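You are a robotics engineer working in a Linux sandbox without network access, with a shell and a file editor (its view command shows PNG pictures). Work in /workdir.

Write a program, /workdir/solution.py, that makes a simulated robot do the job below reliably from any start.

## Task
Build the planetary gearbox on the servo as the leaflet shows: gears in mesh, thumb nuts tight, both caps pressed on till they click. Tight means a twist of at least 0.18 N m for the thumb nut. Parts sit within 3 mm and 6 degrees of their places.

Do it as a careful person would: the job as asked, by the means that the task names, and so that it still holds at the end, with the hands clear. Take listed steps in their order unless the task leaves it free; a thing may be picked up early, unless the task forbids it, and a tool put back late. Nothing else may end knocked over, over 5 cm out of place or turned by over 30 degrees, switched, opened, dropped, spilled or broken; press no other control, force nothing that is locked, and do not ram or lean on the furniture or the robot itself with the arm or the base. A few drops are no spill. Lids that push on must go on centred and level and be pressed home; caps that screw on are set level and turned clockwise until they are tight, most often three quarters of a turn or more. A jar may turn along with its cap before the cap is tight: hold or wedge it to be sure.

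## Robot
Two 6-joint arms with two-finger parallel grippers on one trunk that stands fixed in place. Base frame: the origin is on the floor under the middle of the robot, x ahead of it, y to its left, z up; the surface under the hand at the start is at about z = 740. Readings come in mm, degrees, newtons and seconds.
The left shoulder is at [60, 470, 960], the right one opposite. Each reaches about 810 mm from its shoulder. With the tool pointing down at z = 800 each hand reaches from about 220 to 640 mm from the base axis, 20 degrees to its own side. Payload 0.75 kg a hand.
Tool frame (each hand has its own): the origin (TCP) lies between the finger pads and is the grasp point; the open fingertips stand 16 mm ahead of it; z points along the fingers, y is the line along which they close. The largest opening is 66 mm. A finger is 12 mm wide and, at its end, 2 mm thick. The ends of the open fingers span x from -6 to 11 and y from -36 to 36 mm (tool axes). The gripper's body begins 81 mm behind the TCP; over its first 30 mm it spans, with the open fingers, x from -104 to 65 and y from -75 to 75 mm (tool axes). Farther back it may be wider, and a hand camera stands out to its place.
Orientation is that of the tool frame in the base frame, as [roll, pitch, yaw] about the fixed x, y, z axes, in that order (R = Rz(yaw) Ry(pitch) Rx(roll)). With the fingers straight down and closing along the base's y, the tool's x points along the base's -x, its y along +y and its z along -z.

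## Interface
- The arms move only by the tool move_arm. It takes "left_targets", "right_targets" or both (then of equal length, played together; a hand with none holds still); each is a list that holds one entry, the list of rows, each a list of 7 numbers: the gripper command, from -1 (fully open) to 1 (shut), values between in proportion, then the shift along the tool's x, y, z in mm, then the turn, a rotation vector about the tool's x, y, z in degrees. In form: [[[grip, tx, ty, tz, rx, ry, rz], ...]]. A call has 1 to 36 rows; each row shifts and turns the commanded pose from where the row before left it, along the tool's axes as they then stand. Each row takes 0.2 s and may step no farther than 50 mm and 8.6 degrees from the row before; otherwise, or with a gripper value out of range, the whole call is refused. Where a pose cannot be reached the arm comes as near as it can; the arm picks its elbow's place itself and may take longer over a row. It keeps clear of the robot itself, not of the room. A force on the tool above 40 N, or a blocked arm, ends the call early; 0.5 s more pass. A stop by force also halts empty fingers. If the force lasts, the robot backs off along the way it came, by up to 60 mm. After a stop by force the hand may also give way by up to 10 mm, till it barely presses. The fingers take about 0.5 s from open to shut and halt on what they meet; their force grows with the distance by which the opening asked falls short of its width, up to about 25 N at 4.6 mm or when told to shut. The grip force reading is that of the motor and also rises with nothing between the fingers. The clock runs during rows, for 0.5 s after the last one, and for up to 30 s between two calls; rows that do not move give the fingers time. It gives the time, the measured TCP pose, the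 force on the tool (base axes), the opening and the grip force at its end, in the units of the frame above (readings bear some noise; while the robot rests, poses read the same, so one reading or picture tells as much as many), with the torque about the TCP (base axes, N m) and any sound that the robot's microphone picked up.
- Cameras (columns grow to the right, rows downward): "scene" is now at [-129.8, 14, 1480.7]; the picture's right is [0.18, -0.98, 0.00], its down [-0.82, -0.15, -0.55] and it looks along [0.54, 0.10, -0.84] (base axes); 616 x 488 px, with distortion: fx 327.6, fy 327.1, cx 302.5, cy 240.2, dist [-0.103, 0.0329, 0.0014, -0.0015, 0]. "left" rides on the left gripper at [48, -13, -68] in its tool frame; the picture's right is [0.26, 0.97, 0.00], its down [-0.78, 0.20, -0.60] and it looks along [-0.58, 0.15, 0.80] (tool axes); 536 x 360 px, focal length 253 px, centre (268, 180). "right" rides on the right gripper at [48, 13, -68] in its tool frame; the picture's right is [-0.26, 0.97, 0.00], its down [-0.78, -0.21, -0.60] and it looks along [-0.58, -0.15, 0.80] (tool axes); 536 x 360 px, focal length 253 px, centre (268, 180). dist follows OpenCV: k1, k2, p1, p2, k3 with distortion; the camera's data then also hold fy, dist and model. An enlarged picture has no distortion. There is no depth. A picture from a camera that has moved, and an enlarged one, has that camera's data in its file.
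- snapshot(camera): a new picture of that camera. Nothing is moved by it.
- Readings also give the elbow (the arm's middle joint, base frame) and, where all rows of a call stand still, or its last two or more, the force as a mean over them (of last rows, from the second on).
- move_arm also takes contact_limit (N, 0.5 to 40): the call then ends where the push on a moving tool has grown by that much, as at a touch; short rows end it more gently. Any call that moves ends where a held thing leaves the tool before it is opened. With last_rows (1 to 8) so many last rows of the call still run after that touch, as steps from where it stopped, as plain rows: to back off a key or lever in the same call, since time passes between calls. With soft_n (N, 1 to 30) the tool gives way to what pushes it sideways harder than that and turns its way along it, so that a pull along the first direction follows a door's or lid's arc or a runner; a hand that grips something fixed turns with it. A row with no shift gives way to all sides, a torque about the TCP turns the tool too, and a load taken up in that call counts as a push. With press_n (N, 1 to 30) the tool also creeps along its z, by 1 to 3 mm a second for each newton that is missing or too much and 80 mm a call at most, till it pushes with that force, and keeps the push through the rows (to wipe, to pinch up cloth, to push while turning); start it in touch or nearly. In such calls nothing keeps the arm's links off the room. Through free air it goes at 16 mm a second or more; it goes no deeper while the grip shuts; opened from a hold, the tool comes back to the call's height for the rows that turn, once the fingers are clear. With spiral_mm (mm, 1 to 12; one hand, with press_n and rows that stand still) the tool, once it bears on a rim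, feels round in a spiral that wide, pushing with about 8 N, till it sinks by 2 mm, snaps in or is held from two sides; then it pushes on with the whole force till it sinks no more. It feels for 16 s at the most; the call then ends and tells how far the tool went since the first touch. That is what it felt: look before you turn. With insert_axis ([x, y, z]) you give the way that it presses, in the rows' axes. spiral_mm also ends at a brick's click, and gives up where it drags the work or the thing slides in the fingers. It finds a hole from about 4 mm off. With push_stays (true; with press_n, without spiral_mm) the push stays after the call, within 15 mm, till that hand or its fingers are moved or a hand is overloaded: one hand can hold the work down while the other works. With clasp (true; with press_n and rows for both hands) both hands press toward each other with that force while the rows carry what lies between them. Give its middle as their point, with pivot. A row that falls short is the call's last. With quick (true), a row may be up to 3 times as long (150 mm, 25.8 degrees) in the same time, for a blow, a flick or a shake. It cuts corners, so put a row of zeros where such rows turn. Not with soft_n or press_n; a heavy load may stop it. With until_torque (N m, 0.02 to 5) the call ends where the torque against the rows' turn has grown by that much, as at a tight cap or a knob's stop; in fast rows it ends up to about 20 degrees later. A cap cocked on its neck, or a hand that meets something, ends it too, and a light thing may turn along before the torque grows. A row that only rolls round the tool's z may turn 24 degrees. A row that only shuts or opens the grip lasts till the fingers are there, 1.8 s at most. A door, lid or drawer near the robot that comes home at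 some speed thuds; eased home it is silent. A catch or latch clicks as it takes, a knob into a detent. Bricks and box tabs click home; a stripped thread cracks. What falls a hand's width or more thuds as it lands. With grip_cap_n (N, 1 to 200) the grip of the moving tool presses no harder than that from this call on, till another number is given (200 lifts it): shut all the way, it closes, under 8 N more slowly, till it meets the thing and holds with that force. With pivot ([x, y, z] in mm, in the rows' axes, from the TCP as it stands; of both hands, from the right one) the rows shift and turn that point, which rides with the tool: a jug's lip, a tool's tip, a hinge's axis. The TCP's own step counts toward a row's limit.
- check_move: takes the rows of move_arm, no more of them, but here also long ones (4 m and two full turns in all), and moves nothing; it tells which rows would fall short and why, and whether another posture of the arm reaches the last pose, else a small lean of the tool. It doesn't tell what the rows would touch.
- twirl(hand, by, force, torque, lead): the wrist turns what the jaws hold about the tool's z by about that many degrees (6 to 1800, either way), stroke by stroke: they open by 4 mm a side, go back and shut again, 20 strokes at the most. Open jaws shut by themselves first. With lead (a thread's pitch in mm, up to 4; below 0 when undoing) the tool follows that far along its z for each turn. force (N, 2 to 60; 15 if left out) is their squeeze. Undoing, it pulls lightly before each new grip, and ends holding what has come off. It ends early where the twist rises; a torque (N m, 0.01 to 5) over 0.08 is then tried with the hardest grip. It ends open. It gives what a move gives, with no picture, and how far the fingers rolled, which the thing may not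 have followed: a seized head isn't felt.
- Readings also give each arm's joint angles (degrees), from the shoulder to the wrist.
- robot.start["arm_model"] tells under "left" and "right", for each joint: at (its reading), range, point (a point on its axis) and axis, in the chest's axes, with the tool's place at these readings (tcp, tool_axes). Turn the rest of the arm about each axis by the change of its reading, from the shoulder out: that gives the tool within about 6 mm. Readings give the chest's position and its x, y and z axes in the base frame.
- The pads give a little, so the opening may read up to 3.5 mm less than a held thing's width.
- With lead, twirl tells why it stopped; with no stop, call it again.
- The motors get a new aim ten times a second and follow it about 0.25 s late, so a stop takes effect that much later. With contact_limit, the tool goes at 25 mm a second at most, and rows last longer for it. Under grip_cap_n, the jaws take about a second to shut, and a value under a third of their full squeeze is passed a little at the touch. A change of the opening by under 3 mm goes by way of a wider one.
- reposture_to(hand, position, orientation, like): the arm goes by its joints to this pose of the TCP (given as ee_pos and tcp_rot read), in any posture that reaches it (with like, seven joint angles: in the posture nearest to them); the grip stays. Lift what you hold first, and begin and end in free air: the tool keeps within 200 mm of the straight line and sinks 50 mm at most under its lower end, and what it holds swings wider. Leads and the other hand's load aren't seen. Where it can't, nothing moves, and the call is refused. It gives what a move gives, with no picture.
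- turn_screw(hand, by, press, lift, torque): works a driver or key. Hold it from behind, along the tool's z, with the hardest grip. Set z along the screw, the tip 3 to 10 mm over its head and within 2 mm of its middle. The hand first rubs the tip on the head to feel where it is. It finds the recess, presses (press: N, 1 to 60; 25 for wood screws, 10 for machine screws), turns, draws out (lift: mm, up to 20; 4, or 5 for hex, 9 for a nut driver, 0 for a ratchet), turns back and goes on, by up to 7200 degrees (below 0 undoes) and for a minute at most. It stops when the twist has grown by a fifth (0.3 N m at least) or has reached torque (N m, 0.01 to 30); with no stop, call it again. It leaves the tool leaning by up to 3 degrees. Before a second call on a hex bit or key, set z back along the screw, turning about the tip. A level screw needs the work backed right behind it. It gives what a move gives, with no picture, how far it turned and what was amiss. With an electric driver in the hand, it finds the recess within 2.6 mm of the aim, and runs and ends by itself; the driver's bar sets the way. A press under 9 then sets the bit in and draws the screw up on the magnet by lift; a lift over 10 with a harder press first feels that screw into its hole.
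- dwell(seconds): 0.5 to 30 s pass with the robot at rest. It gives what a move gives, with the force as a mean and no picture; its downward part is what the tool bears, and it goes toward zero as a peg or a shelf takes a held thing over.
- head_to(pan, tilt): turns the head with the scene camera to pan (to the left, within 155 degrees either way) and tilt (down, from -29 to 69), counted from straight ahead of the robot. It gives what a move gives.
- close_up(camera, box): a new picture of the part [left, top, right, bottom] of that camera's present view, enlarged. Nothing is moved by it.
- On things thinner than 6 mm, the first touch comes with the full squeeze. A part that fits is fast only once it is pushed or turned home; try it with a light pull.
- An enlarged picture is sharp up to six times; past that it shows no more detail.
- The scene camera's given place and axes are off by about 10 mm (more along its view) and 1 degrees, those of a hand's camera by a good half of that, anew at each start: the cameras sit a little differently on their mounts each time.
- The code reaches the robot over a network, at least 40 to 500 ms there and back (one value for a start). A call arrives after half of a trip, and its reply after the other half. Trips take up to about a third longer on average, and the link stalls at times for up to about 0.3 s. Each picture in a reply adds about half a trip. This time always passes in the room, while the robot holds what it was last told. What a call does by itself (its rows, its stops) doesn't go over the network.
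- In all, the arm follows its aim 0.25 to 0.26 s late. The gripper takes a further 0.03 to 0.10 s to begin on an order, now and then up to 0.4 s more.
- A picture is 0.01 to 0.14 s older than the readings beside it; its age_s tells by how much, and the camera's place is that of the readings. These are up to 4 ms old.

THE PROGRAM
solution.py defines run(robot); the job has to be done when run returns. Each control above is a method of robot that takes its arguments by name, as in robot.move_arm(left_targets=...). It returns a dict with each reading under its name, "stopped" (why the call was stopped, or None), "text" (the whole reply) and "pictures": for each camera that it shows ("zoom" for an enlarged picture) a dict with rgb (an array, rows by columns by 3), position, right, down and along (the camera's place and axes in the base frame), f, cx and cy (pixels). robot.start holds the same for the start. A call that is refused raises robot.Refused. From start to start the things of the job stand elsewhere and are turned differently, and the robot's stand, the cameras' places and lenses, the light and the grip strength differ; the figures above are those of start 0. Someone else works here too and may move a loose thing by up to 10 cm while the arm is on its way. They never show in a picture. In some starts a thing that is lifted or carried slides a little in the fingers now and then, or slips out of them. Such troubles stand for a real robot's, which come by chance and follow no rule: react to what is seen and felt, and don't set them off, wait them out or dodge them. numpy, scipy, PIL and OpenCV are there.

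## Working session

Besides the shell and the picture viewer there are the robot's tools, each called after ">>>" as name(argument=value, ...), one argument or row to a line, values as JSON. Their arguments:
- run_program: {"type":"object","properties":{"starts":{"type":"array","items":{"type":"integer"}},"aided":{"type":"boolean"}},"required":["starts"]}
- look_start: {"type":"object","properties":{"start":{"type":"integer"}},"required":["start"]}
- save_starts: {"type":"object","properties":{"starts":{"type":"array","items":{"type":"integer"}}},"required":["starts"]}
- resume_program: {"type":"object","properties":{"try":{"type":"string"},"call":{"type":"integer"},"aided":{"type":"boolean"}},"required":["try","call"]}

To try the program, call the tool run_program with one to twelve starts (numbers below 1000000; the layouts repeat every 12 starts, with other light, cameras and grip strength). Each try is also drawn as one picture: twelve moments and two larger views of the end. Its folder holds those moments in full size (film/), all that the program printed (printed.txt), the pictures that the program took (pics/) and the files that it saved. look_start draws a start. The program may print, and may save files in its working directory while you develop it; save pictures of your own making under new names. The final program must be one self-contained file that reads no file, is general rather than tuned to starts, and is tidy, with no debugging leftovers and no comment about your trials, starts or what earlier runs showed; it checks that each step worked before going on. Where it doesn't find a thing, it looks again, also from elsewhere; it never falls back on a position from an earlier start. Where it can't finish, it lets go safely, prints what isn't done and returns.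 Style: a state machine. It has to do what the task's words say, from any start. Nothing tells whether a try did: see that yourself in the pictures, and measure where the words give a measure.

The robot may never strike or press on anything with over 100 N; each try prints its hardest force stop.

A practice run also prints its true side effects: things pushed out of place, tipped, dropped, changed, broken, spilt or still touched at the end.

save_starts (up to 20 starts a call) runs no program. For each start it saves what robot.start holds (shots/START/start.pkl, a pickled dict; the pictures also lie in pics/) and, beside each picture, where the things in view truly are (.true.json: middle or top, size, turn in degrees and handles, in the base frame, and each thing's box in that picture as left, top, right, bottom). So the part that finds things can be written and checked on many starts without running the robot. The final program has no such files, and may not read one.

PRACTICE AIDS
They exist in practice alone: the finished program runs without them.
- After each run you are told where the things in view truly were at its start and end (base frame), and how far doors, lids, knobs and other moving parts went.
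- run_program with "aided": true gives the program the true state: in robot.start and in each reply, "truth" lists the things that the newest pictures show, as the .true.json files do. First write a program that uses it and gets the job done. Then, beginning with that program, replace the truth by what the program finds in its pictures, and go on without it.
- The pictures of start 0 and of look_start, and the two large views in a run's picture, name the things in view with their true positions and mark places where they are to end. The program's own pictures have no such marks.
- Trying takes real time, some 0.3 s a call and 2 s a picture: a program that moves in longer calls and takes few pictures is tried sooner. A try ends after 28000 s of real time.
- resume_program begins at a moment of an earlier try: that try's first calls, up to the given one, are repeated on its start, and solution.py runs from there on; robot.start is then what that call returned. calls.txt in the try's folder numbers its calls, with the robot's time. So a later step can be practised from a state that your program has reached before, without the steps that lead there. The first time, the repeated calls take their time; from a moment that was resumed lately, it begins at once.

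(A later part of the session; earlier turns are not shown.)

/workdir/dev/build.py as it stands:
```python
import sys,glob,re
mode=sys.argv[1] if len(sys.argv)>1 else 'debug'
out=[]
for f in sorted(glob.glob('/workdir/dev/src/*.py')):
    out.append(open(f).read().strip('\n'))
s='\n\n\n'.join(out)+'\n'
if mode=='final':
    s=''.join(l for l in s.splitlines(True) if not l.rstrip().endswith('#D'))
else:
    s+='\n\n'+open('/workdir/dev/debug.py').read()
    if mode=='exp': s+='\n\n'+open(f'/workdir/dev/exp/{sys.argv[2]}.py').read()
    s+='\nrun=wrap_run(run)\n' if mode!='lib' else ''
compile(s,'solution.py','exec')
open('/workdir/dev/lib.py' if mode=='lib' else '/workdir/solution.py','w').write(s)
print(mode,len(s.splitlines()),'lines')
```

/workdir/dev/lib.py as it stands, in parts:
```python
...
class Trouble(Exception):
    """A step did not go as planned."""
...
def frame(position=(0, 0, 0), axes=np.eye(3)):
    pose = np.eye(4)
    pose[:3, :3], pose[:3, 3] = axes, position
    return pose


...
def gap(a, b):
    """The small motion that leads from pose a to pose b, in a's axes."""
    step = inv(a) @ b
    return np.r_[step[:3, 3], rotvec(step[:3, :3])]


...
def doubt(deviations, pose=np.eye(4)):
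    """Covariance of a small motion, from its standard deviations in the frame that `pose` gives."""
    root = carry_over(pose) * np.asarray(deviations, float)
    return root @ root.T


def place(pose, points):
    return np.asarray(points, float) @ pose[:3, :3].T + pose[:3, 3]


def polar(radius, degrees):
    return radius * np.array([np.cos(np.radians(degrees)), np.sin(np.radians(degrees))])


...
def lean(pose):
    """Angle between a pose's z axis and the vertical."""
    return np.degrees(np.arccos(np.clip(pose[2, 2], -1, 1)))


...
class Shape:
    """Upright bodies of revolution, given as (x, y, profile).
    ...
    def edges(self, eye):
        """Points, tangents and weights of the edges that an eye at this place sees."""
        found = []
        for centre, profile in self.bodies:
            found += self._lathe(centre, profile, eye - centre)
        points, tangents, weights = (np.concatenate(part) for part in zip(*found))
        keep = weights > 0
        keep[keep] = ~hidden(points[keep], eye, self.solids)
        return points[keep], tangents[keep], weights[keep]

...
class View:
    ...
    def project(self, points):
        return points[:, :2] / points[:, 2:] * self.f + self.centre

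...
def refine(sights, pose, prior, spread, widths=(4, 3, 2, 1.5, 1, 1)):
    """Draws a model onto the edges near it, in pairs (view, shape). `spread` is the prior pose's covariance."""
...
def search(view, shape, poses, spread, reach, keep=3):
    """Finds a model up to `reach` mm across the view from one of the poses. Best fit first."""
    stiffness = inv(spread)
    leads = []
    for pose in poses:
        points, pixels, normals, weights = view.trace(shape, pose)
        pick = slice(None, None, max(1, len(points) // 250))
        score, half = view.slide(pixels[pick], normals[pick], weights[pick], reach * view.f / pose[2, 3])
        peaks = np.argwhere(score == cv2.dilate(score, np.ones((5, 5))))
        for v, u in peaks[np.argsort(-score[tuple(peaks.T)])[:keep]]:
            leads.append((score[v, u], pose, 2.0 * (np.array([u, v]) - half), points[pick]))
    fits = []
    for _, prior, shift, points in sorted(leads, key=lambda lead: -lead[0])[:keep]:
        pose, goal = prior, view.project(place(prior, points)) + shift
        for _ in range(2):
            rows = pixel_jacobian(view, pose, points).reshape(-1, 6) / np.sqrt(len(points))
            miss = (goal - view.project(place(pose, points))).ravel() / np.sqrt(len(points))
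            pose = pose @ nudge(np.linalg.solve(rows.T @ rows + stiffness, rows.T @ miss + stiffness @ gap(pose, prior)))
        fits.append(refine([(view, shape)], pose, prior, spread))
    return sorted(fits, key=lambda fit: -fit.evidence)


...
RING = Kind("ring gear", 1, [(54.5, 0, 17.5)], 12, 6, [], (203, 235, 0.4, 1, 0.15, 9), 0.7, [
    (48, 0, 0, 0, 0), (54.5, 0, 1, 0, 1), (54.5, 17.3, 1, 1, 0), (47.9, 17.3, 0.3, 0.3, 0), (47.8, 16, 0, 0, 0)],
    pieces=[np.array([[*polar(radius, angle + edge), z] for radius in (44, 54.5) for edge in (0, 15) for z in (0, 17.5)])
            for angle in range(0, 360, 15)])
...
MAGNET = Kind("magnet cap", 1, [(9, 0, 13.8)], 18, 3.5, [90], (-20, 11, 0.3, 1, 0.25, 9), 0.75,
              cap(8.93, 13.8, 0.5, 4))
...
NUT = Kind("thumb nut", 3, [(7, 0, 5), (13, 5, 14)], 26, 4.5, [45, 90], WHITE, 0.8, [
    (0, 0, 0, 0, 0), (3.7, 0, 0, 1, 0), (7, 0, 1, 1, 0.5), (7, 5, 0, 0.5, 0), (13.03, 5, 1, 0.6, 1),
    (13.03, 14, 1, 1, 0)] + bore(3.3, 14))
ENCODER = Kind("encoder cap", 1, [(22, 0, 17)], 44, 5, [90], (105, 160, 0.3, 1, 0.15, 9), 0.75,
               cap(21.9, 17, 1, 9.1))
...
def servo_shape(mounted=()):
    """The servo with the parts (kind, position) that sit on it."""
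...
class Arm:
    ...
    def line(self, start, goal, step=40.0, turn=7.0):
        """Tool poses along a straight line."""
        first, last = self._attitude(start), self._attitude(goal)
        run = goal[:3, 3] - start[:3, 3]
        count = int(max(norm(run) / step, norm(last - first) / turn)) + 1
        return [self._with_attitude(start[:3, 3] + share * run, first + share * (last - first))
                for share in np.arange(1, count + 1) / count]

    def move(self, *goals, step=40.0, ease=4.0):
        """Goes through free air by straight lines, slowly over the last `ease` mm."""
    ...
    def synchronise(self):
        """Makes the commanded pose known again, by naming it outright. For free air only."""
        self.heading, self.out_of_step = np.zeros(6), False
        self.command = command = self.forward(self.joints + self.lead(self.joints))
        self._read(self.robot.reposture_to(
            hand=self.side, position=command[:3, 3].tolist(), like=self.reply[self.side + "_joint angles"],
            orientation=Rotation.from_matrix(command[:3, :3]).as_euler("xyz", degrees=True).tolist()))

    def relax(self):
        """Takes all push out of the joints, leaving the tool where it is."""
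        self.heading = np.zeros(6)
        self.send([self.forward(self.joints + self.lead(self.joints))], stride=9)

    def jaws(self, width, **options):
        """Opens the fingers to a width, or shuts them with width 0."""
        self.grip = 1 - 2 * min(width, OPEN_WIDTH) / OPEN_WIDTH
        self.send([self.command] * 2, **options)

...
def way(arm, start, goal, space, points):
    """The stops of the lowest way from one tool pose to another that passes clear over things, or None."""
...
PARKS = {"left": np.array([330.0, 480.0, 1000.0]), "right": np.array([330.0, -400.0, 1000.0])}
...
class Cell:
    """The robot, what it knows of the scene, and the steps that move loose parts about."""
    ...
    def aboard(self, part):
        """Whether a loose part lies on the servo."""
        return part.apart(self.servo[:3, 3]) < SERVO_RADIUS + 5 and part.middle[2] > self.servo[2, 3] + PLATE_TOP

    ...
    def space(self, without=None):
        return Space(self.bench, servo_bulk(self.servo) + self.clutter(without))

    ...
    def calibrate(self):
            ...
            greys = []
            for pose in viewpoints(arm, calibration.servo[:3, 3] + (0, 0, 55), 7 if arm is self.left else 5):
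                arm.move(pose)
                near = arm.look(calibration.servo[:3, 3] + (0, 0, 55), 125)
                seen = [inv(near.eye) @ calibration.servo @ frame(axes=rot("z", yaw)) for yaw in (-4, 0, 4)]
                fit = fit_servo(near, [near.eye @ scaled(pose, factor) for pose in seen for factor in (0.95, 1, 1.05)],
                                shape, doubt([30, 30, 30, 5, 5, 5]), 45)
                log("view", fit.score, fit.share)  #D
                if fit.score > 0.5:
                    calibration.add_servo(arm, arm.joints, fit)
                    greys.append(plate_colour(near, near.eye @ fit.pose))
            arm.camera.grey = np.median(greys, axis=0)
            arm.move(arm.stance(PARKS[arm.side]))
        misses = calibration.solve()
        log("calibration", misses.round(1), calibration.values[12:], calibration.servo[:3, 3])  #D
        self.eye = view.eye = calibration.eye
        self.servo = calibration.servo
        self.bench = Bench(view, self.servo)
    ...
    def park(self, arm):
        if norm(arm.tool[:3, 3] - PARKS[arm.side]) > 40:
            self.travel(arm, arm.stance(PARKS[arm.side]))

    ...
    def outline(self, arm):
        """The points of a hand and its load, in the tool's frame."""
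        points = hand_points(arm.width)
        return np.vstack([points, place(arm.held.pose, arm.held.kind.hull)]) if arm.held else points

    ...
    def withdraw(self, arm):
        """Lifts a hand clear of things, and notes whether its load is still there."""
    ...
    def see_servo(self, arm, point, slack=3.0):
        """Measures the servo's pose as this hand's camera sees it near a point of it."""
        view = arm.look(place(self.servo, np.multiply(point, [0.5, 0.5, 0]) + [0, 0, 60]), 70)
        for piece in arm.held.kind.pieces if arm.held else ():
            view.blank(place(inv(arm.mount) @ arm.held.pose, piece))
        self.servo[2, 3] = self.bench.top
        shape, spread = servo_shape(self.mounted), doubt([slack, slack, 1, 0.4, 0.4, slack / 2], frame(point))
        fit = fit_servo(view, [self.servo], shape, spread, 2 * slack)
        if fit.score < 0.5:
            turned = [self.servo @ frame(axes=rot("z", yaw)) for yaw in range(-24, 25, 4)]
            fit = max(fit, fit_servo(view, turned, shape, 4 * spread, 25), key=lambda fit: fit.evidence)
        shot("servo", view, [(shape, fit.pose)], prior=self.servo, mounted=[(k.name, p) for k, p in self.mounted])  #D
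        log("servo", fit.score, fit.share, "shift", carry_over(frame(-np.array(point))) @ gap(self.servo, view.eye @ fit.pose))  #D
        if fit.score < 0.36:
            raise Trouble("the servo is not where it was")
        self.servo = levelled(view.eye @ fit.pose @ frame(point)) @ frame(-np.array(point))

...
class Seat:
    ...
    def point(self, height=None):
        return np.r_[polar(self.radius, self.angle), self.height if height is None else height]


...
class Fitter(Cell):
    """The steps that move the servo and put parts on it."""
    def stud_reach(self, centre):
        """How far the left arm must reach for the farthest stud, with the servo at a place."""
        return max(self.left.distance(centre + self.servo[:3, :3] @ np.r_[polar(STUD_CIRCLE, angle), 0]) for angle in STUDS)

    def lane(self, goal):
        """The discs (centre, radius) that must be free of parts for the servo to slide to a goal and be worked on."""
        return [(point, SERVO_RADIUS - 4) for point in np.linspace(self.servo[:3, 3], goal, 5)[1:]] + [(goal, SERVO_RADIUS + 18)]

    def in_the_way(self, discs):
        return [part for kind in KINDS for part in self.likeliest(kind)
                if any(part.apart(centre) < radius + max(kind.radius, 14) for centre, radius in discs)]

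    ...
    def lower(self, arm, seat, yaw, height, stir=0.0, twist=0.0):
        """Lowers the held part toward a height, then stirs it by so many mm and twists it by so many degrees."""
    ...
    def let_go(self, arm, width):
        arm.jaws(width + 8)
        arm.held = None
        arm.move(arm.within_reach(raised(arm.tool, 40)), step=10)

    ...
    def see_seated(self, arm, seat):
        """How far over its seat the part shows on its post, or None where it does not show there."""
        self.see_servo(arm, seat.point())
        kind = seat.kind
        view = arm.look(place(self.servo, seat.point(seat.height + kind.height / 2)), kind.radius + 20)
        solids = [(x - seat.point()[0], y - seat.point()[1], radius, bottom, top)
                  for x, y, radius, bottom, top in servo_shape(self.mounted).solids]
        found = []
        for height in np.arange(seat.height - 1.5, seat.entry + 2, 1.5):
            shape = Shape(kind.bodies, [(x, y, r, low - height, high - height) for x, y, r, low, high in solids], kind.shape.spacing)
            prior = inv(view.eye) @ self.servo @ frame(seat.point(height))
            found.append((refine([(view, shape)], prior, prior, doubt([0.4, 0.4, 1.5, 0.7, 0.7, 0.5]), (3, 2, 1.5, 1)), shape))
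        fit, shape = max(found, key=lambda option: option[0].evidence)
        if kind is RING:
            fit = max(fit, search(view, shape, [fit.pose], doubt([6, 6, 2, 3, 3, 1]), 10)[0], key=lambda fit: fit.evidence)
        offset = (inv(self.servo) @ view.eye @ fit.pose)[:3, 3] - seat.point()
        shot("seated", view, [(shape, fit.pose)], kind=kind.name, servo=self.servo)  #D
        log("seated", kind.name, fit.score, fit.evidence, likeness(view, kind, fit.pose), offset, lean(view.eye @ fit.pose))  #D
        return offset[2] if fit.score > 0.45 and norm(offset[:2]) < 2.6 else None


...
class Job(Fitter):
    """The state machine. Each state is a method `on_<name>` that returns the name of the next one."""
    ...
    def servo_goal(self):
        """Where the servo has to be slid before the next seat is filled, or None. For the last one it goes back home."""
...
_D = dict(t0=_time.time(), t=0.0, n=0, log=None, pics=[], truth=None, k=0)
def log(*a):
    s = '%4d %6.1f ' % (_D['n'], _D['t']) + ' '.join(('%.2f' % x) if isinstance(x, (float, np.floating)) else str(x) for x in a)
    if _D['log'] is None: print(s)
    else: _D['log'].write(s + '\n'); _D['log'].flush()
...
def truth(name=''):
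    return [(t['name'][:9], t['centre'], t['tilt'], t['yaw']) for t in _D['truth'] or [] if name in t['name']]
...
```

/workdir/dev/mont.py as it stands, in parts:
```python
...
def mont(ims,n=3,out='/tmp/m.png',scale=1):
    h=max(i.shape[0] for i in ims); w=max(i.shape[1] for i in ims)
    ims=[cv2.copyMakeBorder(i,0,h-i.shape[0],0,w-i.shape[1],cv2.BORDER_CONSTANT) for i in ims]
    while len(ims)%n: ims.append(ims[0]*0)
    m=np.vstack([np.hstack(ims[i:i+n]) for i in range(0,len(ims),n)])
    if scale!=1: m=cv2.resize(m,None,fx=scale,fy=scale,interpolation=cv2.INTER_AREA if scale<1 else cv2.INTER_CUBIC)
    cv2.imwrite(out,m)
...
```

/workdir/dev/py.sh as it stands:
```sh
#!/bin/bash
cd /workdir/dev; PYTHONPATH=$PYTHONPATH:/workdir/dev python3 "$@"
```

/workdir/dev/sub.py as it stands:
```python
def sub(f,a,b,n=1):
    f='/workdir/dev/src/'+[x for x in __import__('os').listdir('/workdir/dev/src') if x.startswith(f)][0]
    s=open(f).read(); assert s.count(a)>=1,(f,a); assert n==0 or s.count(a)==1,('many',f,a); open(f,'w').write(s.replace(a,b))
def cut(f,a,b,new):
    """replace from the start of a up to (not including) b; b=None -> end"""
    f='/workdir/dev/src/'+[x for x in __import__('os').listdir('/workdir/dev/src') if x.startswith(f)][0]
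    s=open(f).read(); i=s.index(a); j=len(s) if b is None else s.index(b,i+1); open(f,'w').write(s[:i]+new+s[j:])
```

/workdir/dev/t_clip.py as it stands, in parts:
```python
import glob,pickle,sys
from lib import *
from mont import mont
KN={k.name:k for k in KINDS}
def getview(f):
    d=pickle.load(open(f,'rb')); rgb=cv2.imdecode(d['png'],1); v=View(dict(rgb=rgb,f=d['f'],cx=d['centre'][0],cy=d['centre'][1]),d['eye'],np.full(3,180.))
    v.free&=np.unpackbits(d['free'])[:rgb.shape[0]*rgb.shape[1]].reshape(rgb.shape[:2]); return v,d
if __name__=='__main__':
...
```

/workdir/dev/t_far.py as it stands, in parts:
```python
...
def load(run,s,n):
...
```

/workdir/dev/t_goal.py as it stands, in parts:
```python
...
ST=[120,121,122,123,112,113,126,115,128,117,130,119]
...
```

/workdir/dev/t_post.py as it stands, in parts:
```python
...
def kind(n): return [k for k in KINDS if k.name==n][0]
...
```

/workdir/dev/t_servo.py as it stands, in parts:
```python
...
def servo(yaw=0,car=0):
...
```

View /tmp/m.png

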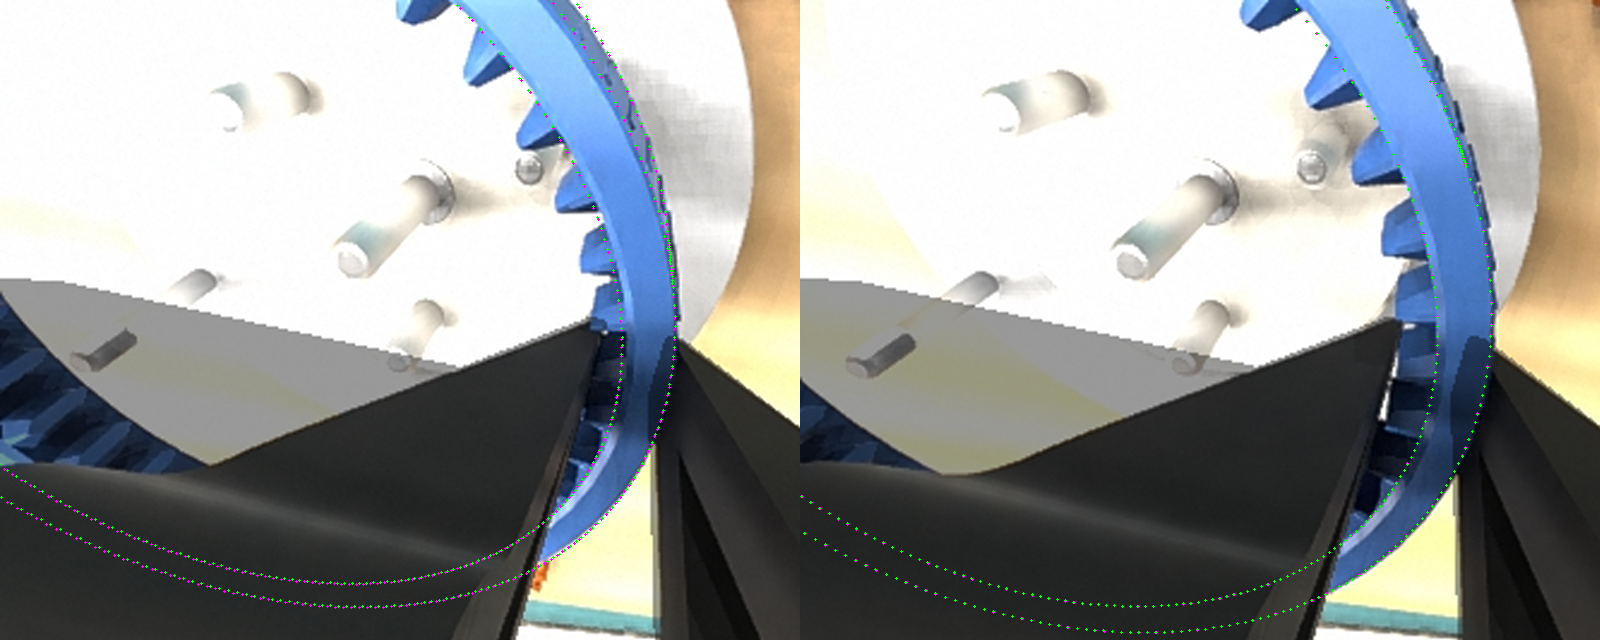

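```bash
cd /workdir/dev; cat > t_ring2.py <<'EOF'
import glob,pickle,sys
from t_clip import *
ims=[]
for f in ['130/dbg/0124','130/dbg/0162','112/dbg/0103','119/dbg/0104','115/dbg/0092','123/dbg/0090']:
    v,d=getview('/workdir/runs/025_start'+f+'_load.pkl')
    im=cv2.resize((255*(v.rgb[:,:,::-1]/255.)**.6).astype('u1'),None,fx=1.5,fy=1.5,interpolation=cv2.INTER_CUBIC)
    for (r,z),c in (((47.6,0),(0,0,255)),((54.5,17.3),(255,0,255)),((42.5,17.3),(0,255,0))):
        P=np.array([[*polar(r,a),z] for a in range(0,360,3)])
        for u in (v.project(place(d['poses'][0],P))+.5)*1.5-.5: cv2.circle(im,tuple(u.round().astype(int)),1,c,-1)
    ims.append(im[:420,:530])
mont(ims,3)
v,d=getview('/workdir/runs/025_start130/dbg/0170_seated.pkl')
f=search(v,RING.shape,[d['poses'][0]],doubt([6,6,2,3,3,1]),10)[0]
print(f.score,f.evidence,(inv(d['servo'])@v.eye@f.pose)[:3,3],(v.eye@f.pose)[:3,3]-d['servo'][:3,3],(v.eye@f.pose)[:3,2],'cam',v.eye[:3,3]-d['servo'][:3,3],v.eye[:3,0])
EOF
python3 t_ring2.py
```

```text
0.785688748038454 61.8281776252952 [ 1.99  1.32 40.54] [-2.2   0.94 40.54] [-0.06 -0.04  1.  ] cam [-41.92  38.75 169.55] [-0.23  0.97  0.03]
```

View /tmp/m.png

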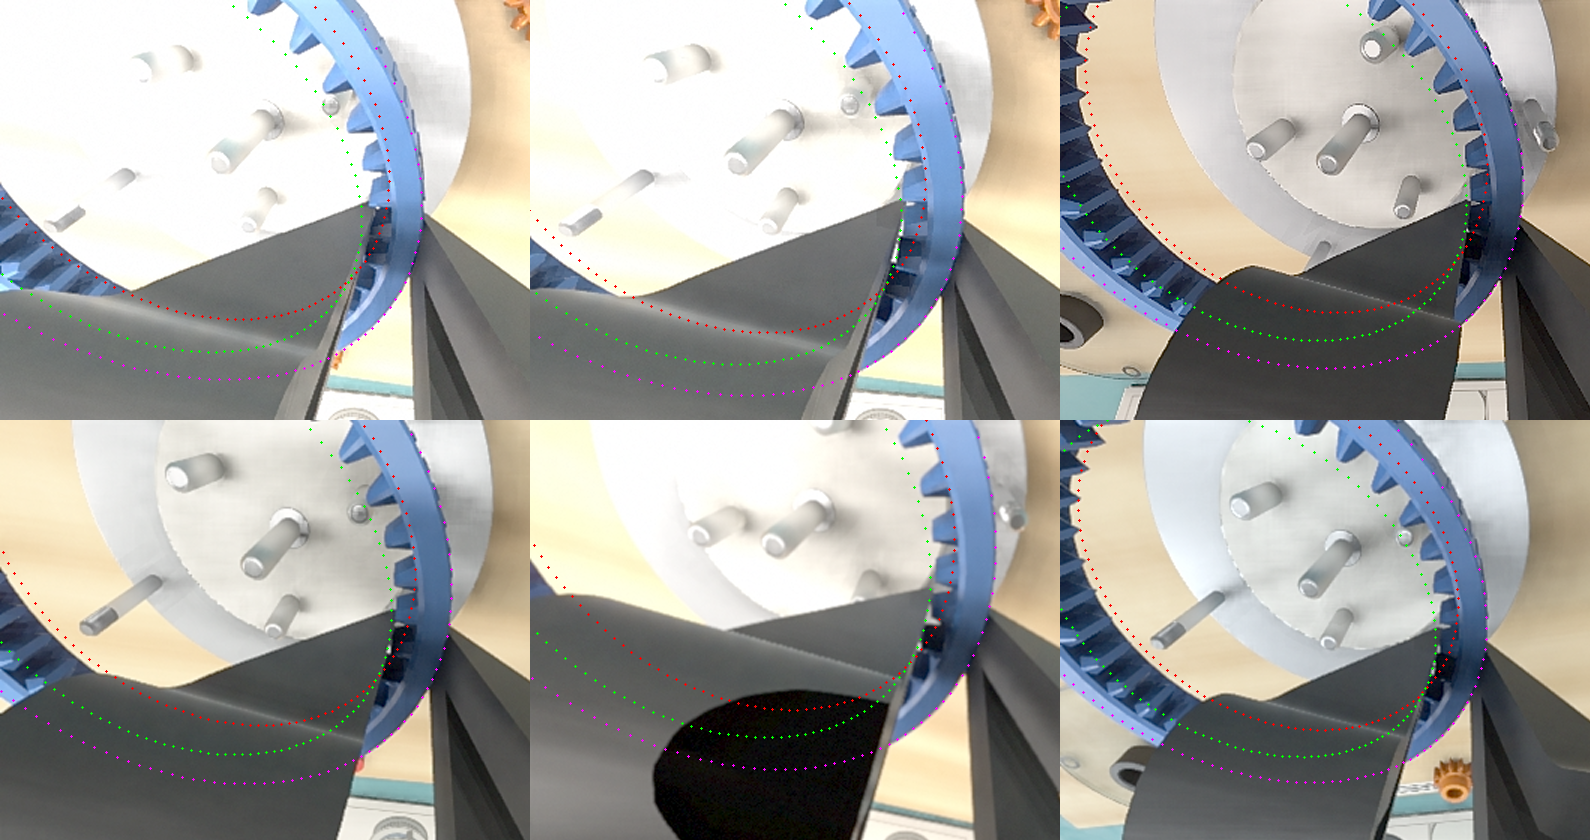

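```bash
cd /workdir/dev; cat > t_ring3.py <<'EOF'
import glob,pickle,sys
from t_clip import *
for f in sorted(glob.glob('/workdir/runs/025_start*/dbg/*seated.pkl')):
    v,d=getview(f)
    if d['kind']!='ring gear': continue
    seat=inv(v.eye)@d['servo']@frame((0,0,44))
    sh=Shape(RING.bodies,[(x,y,r,a-44,b-44) for x,y,r,a,b in servo_shape().solids],RING.shape.spacing)
    a=refine([(v,sh)],seat,seat,doubt([.4,.4,1.5,.7,.7,.5]),(3,2,1.5,1))
    b=search(v,sh,[seat],doubt([6,6,2,3,3,1]),10)[0]
    print(f[22:35],'%.2f %.0f | %.2f %.0f'%(a.score,a.evidence,b.score,b.evidence),gap(seat,b.pose).round(1))
EOF
python3 t_ring3.py; cat ../runs/025_start*/log.txt | grep " seated " | awk '{print $4,$5,$6,$7}' | sed 's/^\([a-z]*\) \([a-z]*\) /\1 /' | awk '{k=$1; n[k]++; if(!(k in m)||$2<m[k])m[k]=$2; s[k]+=$2} END{for(k in n) print k,n[k],m[k],s[k]/n[k]}'
```

```text
t112/dbg/0111 0.83 82 | 0.83 82 [-0.5 -0.1 -0.2  0.3  0.  -0. ]
t113/dbg/0100 0.90 60 | 0.91 61 [-0.3  0.7 -0.3  0.1 -0.1  0. ]
t115/dbg/0101 0.93 60 | 0.93 60 [-0.2  0.3 -0.7  0.3 -0.3 -0. ]
t117/dbg/0124 0.89 71 | 0.89 71 [ 0.1  0.  -0.4 -0.1 -0.2  0. ]
t119/dbg/0112 0.89 82 | 0.90 84 [ 0.   0.5 -0.4  0.  -0.1 -0. ]
t120/dbg/0111 0.86 78 | 0.86 79 [ 0.1  0.1 -0.5 -0.1  0.3  0. ]
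t121/dbg/0112 0.82 67 | 0.86 74 [ 0.6 -0.5 -0.8  0.1  0.2 -0. ]
t122/dbg/0102 0.90 57 | 0.91 58 [-0.2  0.5 -0.6  0.3 -0.4  0. ]
t123/dbg/0098 0.87 107 | 0.89 110 [ 0.1  0.5 -0.4  0.4 -0.6 -0. ]
t126/dbg/0114 0.81 70 | 0.90 82 [-0.8  0.3 -0.2  0.1  0.4  0. ]
t128/dbg/0130 0.88 86 | 0.88 87 [ 0.4  0.3 -0.2  0.2  0.2 -0. ]
t130/dbg/0170 0.29 -1 | 0.81 90 [ 2.3  1.6 -2.7 -5.2 -0.9 -0. ]
spacer 17 0.62 0.802353
encoder 2 0.81 0.83
magnet 10 0.74 0.775
ring 12 0.55 0.848333
thumb 8 0.62 0.67125
flanged 33 0.61 0.722121
sun 7 0.68 0.704286
planet 26 0.52 0.636923
cover 3 0.85 0.856667
```

```bash
cd /workdir/dev; cat > /tmp/e.py <<'EOF'
from sub import *
cut('85','''        found = []
        for height in np.arange(seat.height - 1.5''','''        offset = (inv''','''        fits = []
        for height in [seat.height] if kind is RING else np.arange(seat.height - 1.5, seat.entry + 2, 1.5):
            shape = Shape(kind.bodies, [(x, y, r, low - height, high - height) for x, y, r, low, high in solids], kind.shape.spacing)
            prior = inv(view.eye) @ self.servo @ frame(seat.point(height))
            fits.append(search(view, shape, [prior], doubt([6, 6, 2, 3, 3, 1]), 10)[0] if kind is RING else
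                        refine([(view, shape)], prior, prior, doubt([0.4, 0.4, 1.5, 0.7, 0.7, 0.5]), (3, 2, 1.5, 1)))
        fit = max(fits, key=lambda fit: fit.evidence)
''')
sub('85','''        return offset[2] if fit.score > 0.45 and norm(offset[:2]) < 2.6 else None''','''        return offset[2] if fit.score > 0.43 and norm(offset[:2]) < 2.2 and lean(view.eye @ fit.pose) < 2.8 else None''')
sub('80','if fit.score > 0.5:\n                    calibration','if fit.score > 0.36:\n                    calibration')
sub('80','if fit.score < 0.36:\n            raise Trouble("the servo','if fit.score < 0.32:\n            raise Trouble("the servo')
EOF
./py.sh /tmp/e.py
cat > exp/drop.py <<'EOF'
# test harness: opens the jaws on some carries to exercise the recovery
_start = int(_os.getcwd().split('start')[-1]); _rng = np.random.default_rng(_start * 7 + int(_os.getcwd().split('/')[-1][:3])); _dropped = set()
_D['max'] = 1500
P_DROP = 0.33
_travel = Cell.travel
def _drop_travel(self, arm, goal):
    key = len(self.todo)
    if arm.held and key not in _dropped and _rng.random() < P_DROP and norm(goal[:3, 3] - PARKS[arm.side]) > 1:
        _dropped.add(key)
        self.park(self.right if arm is self.left else self.left); arm.synchronise()
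        stops = way(arm, arm.tool, goal, self.space(), self.outline(arm))
        if stops:
            path = arm.line(stops[0], stops[1], 5, 2)
            k = int(len(path) * (_rng.random() if _rng.random() < .6 else 1 - .25 * _rng.random()))
            arm.move(stops[0], path[min(k, len(path) - 1)], step=30)
            name = arm.held.kind.name; where = (arm.tool @ arm.held.pose)[:3, 3]
            arm.jaws(min(arm.width + 14, 66))
            log('INJECT', name, where, 'servo dist', norm(where[:2] - self.servo[:2, 3]), 'lean', lean(arm.tool @ arm.held.pose))
            raise Trouble('test drop')
    return _travel(self, arm, goal)
Cell.travel = _drop_travel
_give_up = Job.on_give_up
def _skip(self):
    log('SKIP', self.seat.kind.name, self.faults, truth(self.seat.kind.name))
    for arm in self.arms:
        self.withdraw(arm)
        if arm.held: arm.jaws(66); arm.held = None
    seat = self.todo.pop(0); seat.kind.count -= 1
    self.parts = [p for p in self.parts if not self.aboard(p)]
    self.rounds = self.setbacks = self.retries = self.shifts = 0; self.brought = False; self.lost = self.cramped = self.goal = None
    return 'decide'
Job.on_give_up = _skip
_recover = Job.on_recover
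def _short(self):
    return 'give_up' if self.setbacks > 4 or self.rounds > 14 else _recover(self)
Job.on_recover = _short
_screw = Job.on_screw
def _quick(self):
    if len(self.todo) == 4: return _screw(self)
    self.left.relax(); self.let_go(self.left, NUT.waist); self.mounted.append((NUT, self.seat.point(self.height))); self.todo.pop(0)
    self.rounds = self.setbacks = self.retries = self.shifts = 0; self.brought = False
    return 'decide'
Job.on_screw = _quick
_work = Fitter.work_down
def _shallow(self, arm, seat, yaw):
    if seat.kind in (MAGNET, ENCODER) and _start % 2:
        return self.lower(arm, seat, yaw, seat.height + 3)
    return _work(self, arm, seat, yaw)
Fitter.work_down = _shallow
EOF
python3 build.py lib; python3 - <<'EOF'
import sys,time; sys.path.insert(0,'/workdir/dev')
from t_far import *
from t_goal import ST
import glob
for s in ST:
    c=load('025',s,49); t=time.time(); c.goal=None; c.shifts=0; g=c.servo_goal()
    print(s,c.servo[:2,3].round(),g[:2].round(),round(c.stud_reach(g)),[p.kind.name[:6] for p in c.in_the_way(c.lane(g))],'%.1fs'%(time.time()-t))
EOF
```

```text
lib 2238 lines
120 [539. 127.] [464. 189.] 551 ['flange'] 1.1s
121 [554. 115.] [473. 289.] 504 ['planet'] 1.5s
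122 [538. 113.] [459. 193.] 544 [] 0.8s
123 [504. 113.] [461. 143.] 566 [] 1.4s
112 [547. 118.] [469. 183.] 558 ['spacer'] 1.1s
113 [540. 123.] [462. 189.] 549 [] 1.9s
126 [523. 114.] [454. 196.] 538 ['planet'] 1.8s
115 [488. 139.] [488. 271.] 531 ['ring g', 'spacer'] 2.1s
128 [541. 121.] [465. 211.] 539 ['spacer'] 2.3s
117 [542. 121.] [460. 151.] 572 ['flange', 'thumb '] 1.6s
130 [541. 122.] [461. 202.] 541 ['planet', 'thumb '] 1.9s
119 [538. 119.] [466. 192.] 550 ['spacer'] 1.7s
```

```bash
cd /workdir/dev; python3 build.py exp drop; cp -r src /tmp/src_027
```

```text
exp 2291 lines
```

>>> run_program(
  starts=[115,113,121,112,119,130],
  aided=true,
)

```text
start 115: the program ran to its end; ended at 1814 s after 1060 calls; force stops 0; side effects: none; picture: runs/027_start115/film.png
truly, at the start (base frame, mm): gearbox servo middle [483.0, 138.0, 794.0], turned 90.0 degrees; ring gear middle [558.0, 296.0, 758.0], turned 173.0 degrees; flanged bush middle [584.0, 151.0, 760.0], turned -176.0 degrees; planet gear middle [618.0, 414.0, 760.0], turned -46.0 degrees; flanged bush middle [676.0, 196.0, 760.0], turned 96.0 degrees; planet gear middle [682.0, 445.0, 756.0], turned 90.0 degrees; flanged bush middle [674.0, 61.0, 760.0], turned -57.0 degrees; planet gear middle [343.0, 207.0, 751.0], turned 16.0 degrees; sun gear middle [357.0, 281.0, 755.0], turned 53.0 degrees; spacer sleeve middle [476.0, 308.0, 764.0], turned -174.0 degrees; spacer sleeve middle [444.0, -94.0, 764.0], turned -33.0 degrees; spacer sleeve middle [376.0, 1.0, 755.0], turned -12.0 degrees; gearbox cover middle [610.0, -73.0, 760.0], turned -90.0 degrees; magnet cap middle [296.0, 294.0, 747.0], turned -132.0 degrees; thumb nut middle [581.0, -207.0, 752.0], turned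 -174.0 degrees; thumb nut middle [323.0, -148.0, 747.0], turned 1.0 degrees
truly, at the end (base frame, mm): gearbox servo middle [482.0, 138.0, 794.0], turned 83.0 degrees; ring gear middle [482.0, 139.0, 802.0], turned 179.0 degrees; flanged bush middle [453.0, 142.0, 808.0], turned 17.0 degrees; planet gear middle [453.0, 142.0, 809.0], turned 116.0 degrees; flanged bush middle [500.0, 162.0, 808.0], turned 113.0 degrees; planet gear middle [494.0, 111.0, 809.0], turned 27.0 degrees; flanged bush middle [494.0, 111.0, 808.0], turned -62.0 degrees; planet gear middle [500.0, 162.0, 809.0], turned 117.0 degrees; sun gear middle [482.0, 138.0, 813.0], turned 65.0 degrees; spacer sleeve middle [444.0, 87.0, 808.0], turned -20.0 degrees; spacer sleeve middle [546.0, 131.0, 808.0], turned -141.0 degrees; spacer sleeve middle [457.0, 197.0, 808.0], turned -23.0 degrees; gearbox cover middle [482.0, 138.0, 834.0], turned -37.0 degrees; magnet cap middle [468.0, 163.0, 803.0], turned 109.0 degrees; thumb nut middle [546.0, 131.0, 839.0], turned -154.0 degrees; thumb nut middle [444.0, 87.0, 839.0], turned -113.0 degrees

start 113: the program ran to its end; ended at 1668 s after 1042 calls; force stops 0; side effects: none; picture: runs/027_start113/film.png
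truly, at the start (base frame, mm): gearbox servo middle [540.0, 120.0, 794.0], turned -90.0 degrees; ring gear middle [607.0, 300.0, 758.0], turned -170.0 degrees; flanged bush middle [639.0, 51.0, 760.0], turned -177.0 degrees; planet gear middle [481.0, 366.0, 760.0], turned 78.0 degrees; flanged bush middle [343.0, 30.0, 751.0], turned 141.0 degrees; planet gear middle [570.0, 397.0, 760.0], turned -90.0 degrees; flanged bush middle [318.0, 300.0, 751.0], turned 136.0 degrees; planet gear middle [461.0, 432.0, 760.0], turned 34.0 degrees; sun gear middle [668.0, 198.0, 764.0], turned 169.0 degrees; spacer sleeve middle [304.0, 58.0, 755.0], turned -135.0 degrees; spacer sleeve middle [308.0, 124.0, 755.0], turned 83.0 degrees; spacer sleeve middle [497.0, -48.0, 764.0], turned -120.0 degrees; gearbox cover middle [595.0, -67.0, 760.0], turned -90.0 degrees; magnet cap middle [332.0, 414.0, 747.0], turned -102.0 degrees; thumb nut middle [428.0, -34.0, 756.0], turned 173.0 degrees; thumb nut middle [346.0, 179.0, 747.0], turned -66.0 degrees
truly, at the end (base frame, mm): gearbox servo middle [525.0, 138.0, 794.0], turned -102.0 degrees; ring gear middle [525.0, 138.0, 802.0], turned -166.0 degrees; flanged bush middle [554.0, 132.0, 808.0], turned -147.0 degrees; planet gear middle [516.0, 166.0, 809.0], turned -156.0 degrees; flanged bush middle [505.0, 116.0, 808.0], turned 61.0 degrees; planet gear middle [487.0, 270.0, 763.0], turned -32.0 degrees; flanged bush middle [516.0, 167.0, 808.0], turned -91.0 degrees; planet gear middle [505.0, 116.0, 809.0], turned -66.0 degrees; sun gear middle [525.0, 138.0, 813.0], turned 117.0 degrees; spacer sleeve middle [544.0, 77.0, 808.0], turned 33.0 degrees; spacer sleeve middle [463.0, 152.0, 808.0], turned 125.0 degrees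; spacer sleeve middle [568.0, 185.0, 808.0], turned 179.0 degrees; gearbox cover middle [524.0, 137.0, 834.0], turned 17.0 degrees; magnet cap middle [525.0, 138.0, 836.0], turned -164.0 degrees; thumb nut middle [568.0, 185.0, 839.0], turned 63.0 degrees; thumb nut middle [544.0, 77.0, 839.0], turned 116.0 degrees

start 121: the program ran to its end; ended at 2132 s after 1156 calls; force stops 1, the hardest at 40 N; side effects: none; picture: runs/027_start121/film.png
truly, at the start (base frame, mm): gearbox servo middle [550.0, 120.0, 794.0], turned -88.0 degrees; ring gear middle [613.0, 290.0, 758.0], turned -88.0 degrees; flanged bush middle [650.0, 62.0, 760.0], turned -20.0 degrees; planet gear middle [661.0, 121.0, 760.0], turned 75.0 degrees; flanged bush middle [521.0, 391.0, 760.0], turned -155.0 degrees; planet gear middle [524.0, 301.0, 760.0], turned 173.0 degrees; flanged bush middle [414.0, 167.0, 760.0], turned 44.0 degrees; planet gear middle [279.0, 234.0, 751.0], turned 69.0 degrees; sun gear middle [337.0, 65.0, 755.0], turned 112.0 degrees; spacer sleeve middle [499.0, -121.0, 764.0], turned -79.0 degrees; spacer sleeve middle [542.0, -188.0, 764.0], turned -125.0 degrees; spacer sleeve middle [268.0, 33.0, 755.0], turned -91.0 degrees; gearbox cover middle [610.0, -66.0, 760.0], turned -88.0 degrees; magnet cap middle [351.0, 438.0, 747.0], turned 27.0 degrees; thumb nut middle [415.0, 0.0, 756.0], turned -25.0 degrees; thumb nut middle [368.0, 244.0, 747.0], turned 134.0 degrees
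truly, at the end (base frame, mm): gearbox servo middle [530.0, 164.0, 794.0], turned -111.0 degrees; ring gear middle [530.0, 163.0, 802.0], turned -107.0 degrees; flanged bush middle [525.0, 193.0, 808.0], turned -176.0 degrees; planet gear middle [507.0, 144.0, 809.0], turned 4.0 degrees; flanged bush middle [558.0, 153.0, 808.0], turned -62.0 degrees; planet gear middle [559.0, 153.0, 809.0], turned -177.0 degrees; flanged bush middle [507.0, 144.0, 808.0], turned -30.0 degrees; planet gear middle [525.0, 193.0, 809.0], turned -116.0 degrees; sun gear middle [530.0, 164.0, 813.0], turned 154.0 degrees; spacer sleeve middle [471.0, 187.0, 808.0], turned -29.0 degrees; spacer sleeve middle [347.0, 78.0, 748.0], turned -124.0 degrees; spacer sleeve middle [580.0, 203.0, 808.0], turned -64.0 degrees; gearbox cover middle [621.0, -60.0, 760.0], turned -88.0 degrees; magnet cap middle [506.0, 172.0, 803.0], turned 107.0 degrees; thumb nut middle [470.0, 187.0, 839.0], turned -173.0 degrees; thumb nut middle [540.0, 100.0, 839.0], turned -65.0 degrees

start 112: the program ran to its end; ended at 2500 s after 1311 calls; force stops 0; side effects: none; picture: runs/027_start112/film.png
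truly, at the start (base frame, mm): gearbox servo middle [540.0, 120.0, 794.0], turned -90.0 degrees; ring gear middle [536.0, 368.0, 758.0], turned 152.0 degrees; flanged bush middle [320.0, 189.0, 751.0], turned -115.0 degrees; planet gear middle [412.0, 285.0, 760.0], turned -147.0 degrees; flanged bush middle [387.0, 60.0, 751.0], turned -160.0 degrees; planet gear middle [657.0, 116.0, 760.0], turned 73.0 degrees; flanged bush middle [347.0, 104.0, 751.0], turned 168.0 degrees; planet gear middle [730.0, 417.0, 751.0], turned 175.0 degrees; sun gear middle [272.0, 183.0, 755.0], turned 165.0 degrees; spacer sleeve middle [381.0, 228.0, 747.0], turned 97.0 degrees; spacer sleeve middle [307.0, -98.0, 755.0], turned 137.0 degrees; spacer sleeve middle [350.0, -173.0, 755.0], turned -140.0 degrees; gearbox cover middle [609.0, -51.0, 760.0], turned 92.0 degrees; magnet cap middle [421.0, 414.0, 756.0], turned 96.0 degrees; thumb nut middle [546.0, -172.0, 756.0], turned 94.0 degrees; thumb nut middle [298.0, 130.0, 747.0], turned 26.0 degrees
truly, at the end (base frame, mm): gearbox servo middle [519.0, 143.0, 794.0], turned -90.0 degrees; ring gear middle [519.0, 143.0, 802.0], turned 167.0 degrees; flanged bush middle [504.0, 117.0, 808.0], turned -170.0 degrees; planet gear middle [549.0, 143.0, 809.0], turned -77.0 degrees; flanged bush middle [549.0, 143.0, 808.0], turned -72.0 degrees; planet gear middle [504.0, 118.0, 809.0], turned 71.0 degrees; flanged bush middle [504.0, 168.0, 808.0], turned 10.0 degrees; planet gear middle [524.0, 177.0, 816.0], turned -75.0 degrees; sun gear middle [519.0, 143.0, 813.0], turned -120.0 degrees; spacer sleeve middle [526.0, 62.0, 756.0], turned -169.0 degrees; spacer sleeve middle [551.0, 198.0, 808.0], turned 93.0 degrees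; spacer sleeve middle [456.0, 144.0, 808.0], turned -66.0 degrees; gearbox cover middle [626.0, -52.0, 760.0], turned 88.0 degrees; magnet cap middle [519.0, 143.0, 837.0], turned 49.0 degrees; thumb nut middle [552.0, 198.0, 834.0], turned -30.0 degrees; thumb nut middle [455.0, 143.0, 839.0], turned -77.0 degrees

start 119: the program ran to its end; ended at 2148 s after 1412 calls; force stops 0; side effects: none; picture: runs/027_start119/film.png
truly, at the start (base frame, mm): gearbox servo middle [540.0, 120.0, 794.0], turned -90.0 degrees; ring gear middle [608.0, 288.0, 758.0], turned -90.0 degrees; flanged bush middle [533.0, 6.0, 760.0], turned 17.0 degrees; planet gear middle [292.0, 244.0, 751.0], turned 129.0 degrees; flanged bush middle [355.0, 285.0, 751.0], turned -116.0 degrees; planet gear middle [498.0, 444.0, 757.0], turned -113.0 degrees; flanged bush middle [456.0, 298.0, 760.0], turned -49.0 degrees; planet gear middle [770.0, 369.0, 751.0], turned 88.0 degrees; sun gear middle [661.0, 137.0, 764.0], turned 79.0 degrees; spacer sleeve middle [370.0, -27.0, 755.0], turned -71.0 degrees; spacer sleeve middle [409.0, 185.0, 764.0], turned -11.0 degrees; spacer sleeve middle [366.0, 95.0, 755.0], turned 148.0 degrees; gearbox cover middle [607.0, -144.0, 760.0], turned 175.0 degrees; magnet cap middle [652.0, 208.0, 756.0], turned 45.0 degrees; thumb nut middle [481.0, -186.0, 756.0], turned 146.0 degrees; thumb nut middle [426.0, 90.0, 756.0], turned 144.0 degrees
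truly, at the end (base frame, mm): gearbox servo middle [528.0, 142.0, 794.0], turned -75.0 degrees; ring gear middle [527.0, 142.0, 802.0], turned -124.0 degrees; flanged bush middle [520.0, 113.0, 808.0], turned -152.0 degrees; planet gear middle [556.0, 150.0, 809.0], turned -178.0 degrees; flanged bush middle [557.0, 150.0, 808.0], turned -84.0 degrees; flanged bush middle [506.0, 163.0, 808.0], turned 152.0 degrees; planet gear middle [506.0, 163.0, 809.0], turned 152.0 degrees; sun gear middle [528.0, 142.0, 813.0], turned 104.0 degrees; spacer sleeve middle [466.0, 126.0, 808.0], turned -5.0 degrees; spacer sleeve middle [573.0, 97.0, 808.0], turned 134.0 degrees; spacer sleeve middle [544.0, 204.0, 808.0], turned 99.0 degrees; gearbox cover middle [527.0, 142.0, 834.0], turned -75.0 degrees; magnet cap middle [528.0, 142.0, 836.0], turned 91.0 degrees; thumb nut middle [573.0, 96.0, 839.0], turned 37.0 degrees; thumb nut middle [466.0, 125.0, 839.0], turned -119.0 degrees; thumb nut middle [544.0, 203.0, 835.0], turned -137.0 degrees

start 130: the program ran to its end; ended at 1849 s after 1254 calls; force stops 0; side effects: none; picture: runs/027_start130/film.png
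truly, at the start (base frame, mm): gearbox servo middle [540.0, 120.0, 794.0], turned -90.0 degrees; ring gear middle [608.0, 288.0, 758.0], turned -90.0 degrees; flanged bush middle [426.0, 418.0, 760.0], turned -123.0 degrees; planet gear middle [741.0, 426.0, 751.0], turned -98.0 degrees; flanged bush middle [469.0, -39.0, 760.0], turned 48.0 degrees; planet gear middle [421.0, 266.0, 760.0], turned 146.0 degrees; flanged bush middle [668.0, 111.0, 760.0], turned 67.0 degrees; planet gear middle [651.0, 198.0, 760.0], turned 153.0 degrees; sun gear middle [653.0, 392.0, 764.0], turned 40.0 degrees; spacer sleeve middle [424.0, -110.0, 764.0], turned 74.0 degrees; spacer sleeve middle [407.0, 86.0, 764.0], turned 87.0 degrees; spacer sleeve middle [312.0, -1.0, 755.0], turned -133.0 degrees; gearbox cover middle [595.0, -67.0, 760.0], turned -90.0 degrees; magnet cap middle [432.0, 319.0, 756.0], turned -43.0 degrees; thumb nut middle [348.0, 45.0, 747.0], turned 136.0 degrees; thumb nut middle [422.0, 193.0, 756.0], turned 137.0 degrees
truly, at the end (base frame, mm): gearbox servo middle [527.0, 141.0, 794.0], turned -115.0 degrees; ring gear middle [528.0, 140.0, 802.0], turned -161.0 degrees; flanged bush middle [524.0, 171.0, 808.0], turned -28.0 degrees; planet gear middle [503.0, 123.0, 809.0], turned 122.0 degrees; flanged bush middle [503.0, 123.0, 808.0], turned -29.0 degrees; planet gear middle [524.0, 171.0, 809.0], turned -89.0 degrees; flanged bush middle [555.0, 128.0, 808.0], turned 122.0 degrees; planet gear middle [555.0, 128.0, 809.0], turned 152.0 degrees; sun gear middle [527.0, 141.0, 813.0], turned -94.0 degrees; spacer sleeve middle [579.0, 178.0, 808.0], turned 10.0 degrees; spacer sleeve middle [533.0, 77.0, 808.0], turned 142.0 degrees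; spacer sleeve middle [469.0, 167.0, 808.0], turned -92.0 degrees; gearbox cover middle [311.0, -91.0, 751.0], turned -8.0 degrees; magnet cap middle [527.0, 141.0, 836.0], turned 19.0 degrees; thumb nut middle [469.0, 167.0, 834.0], turned -147.0 degrees; thumb nut middle [437.0, 130.0, 762.0], turned 144.0 degrees
```

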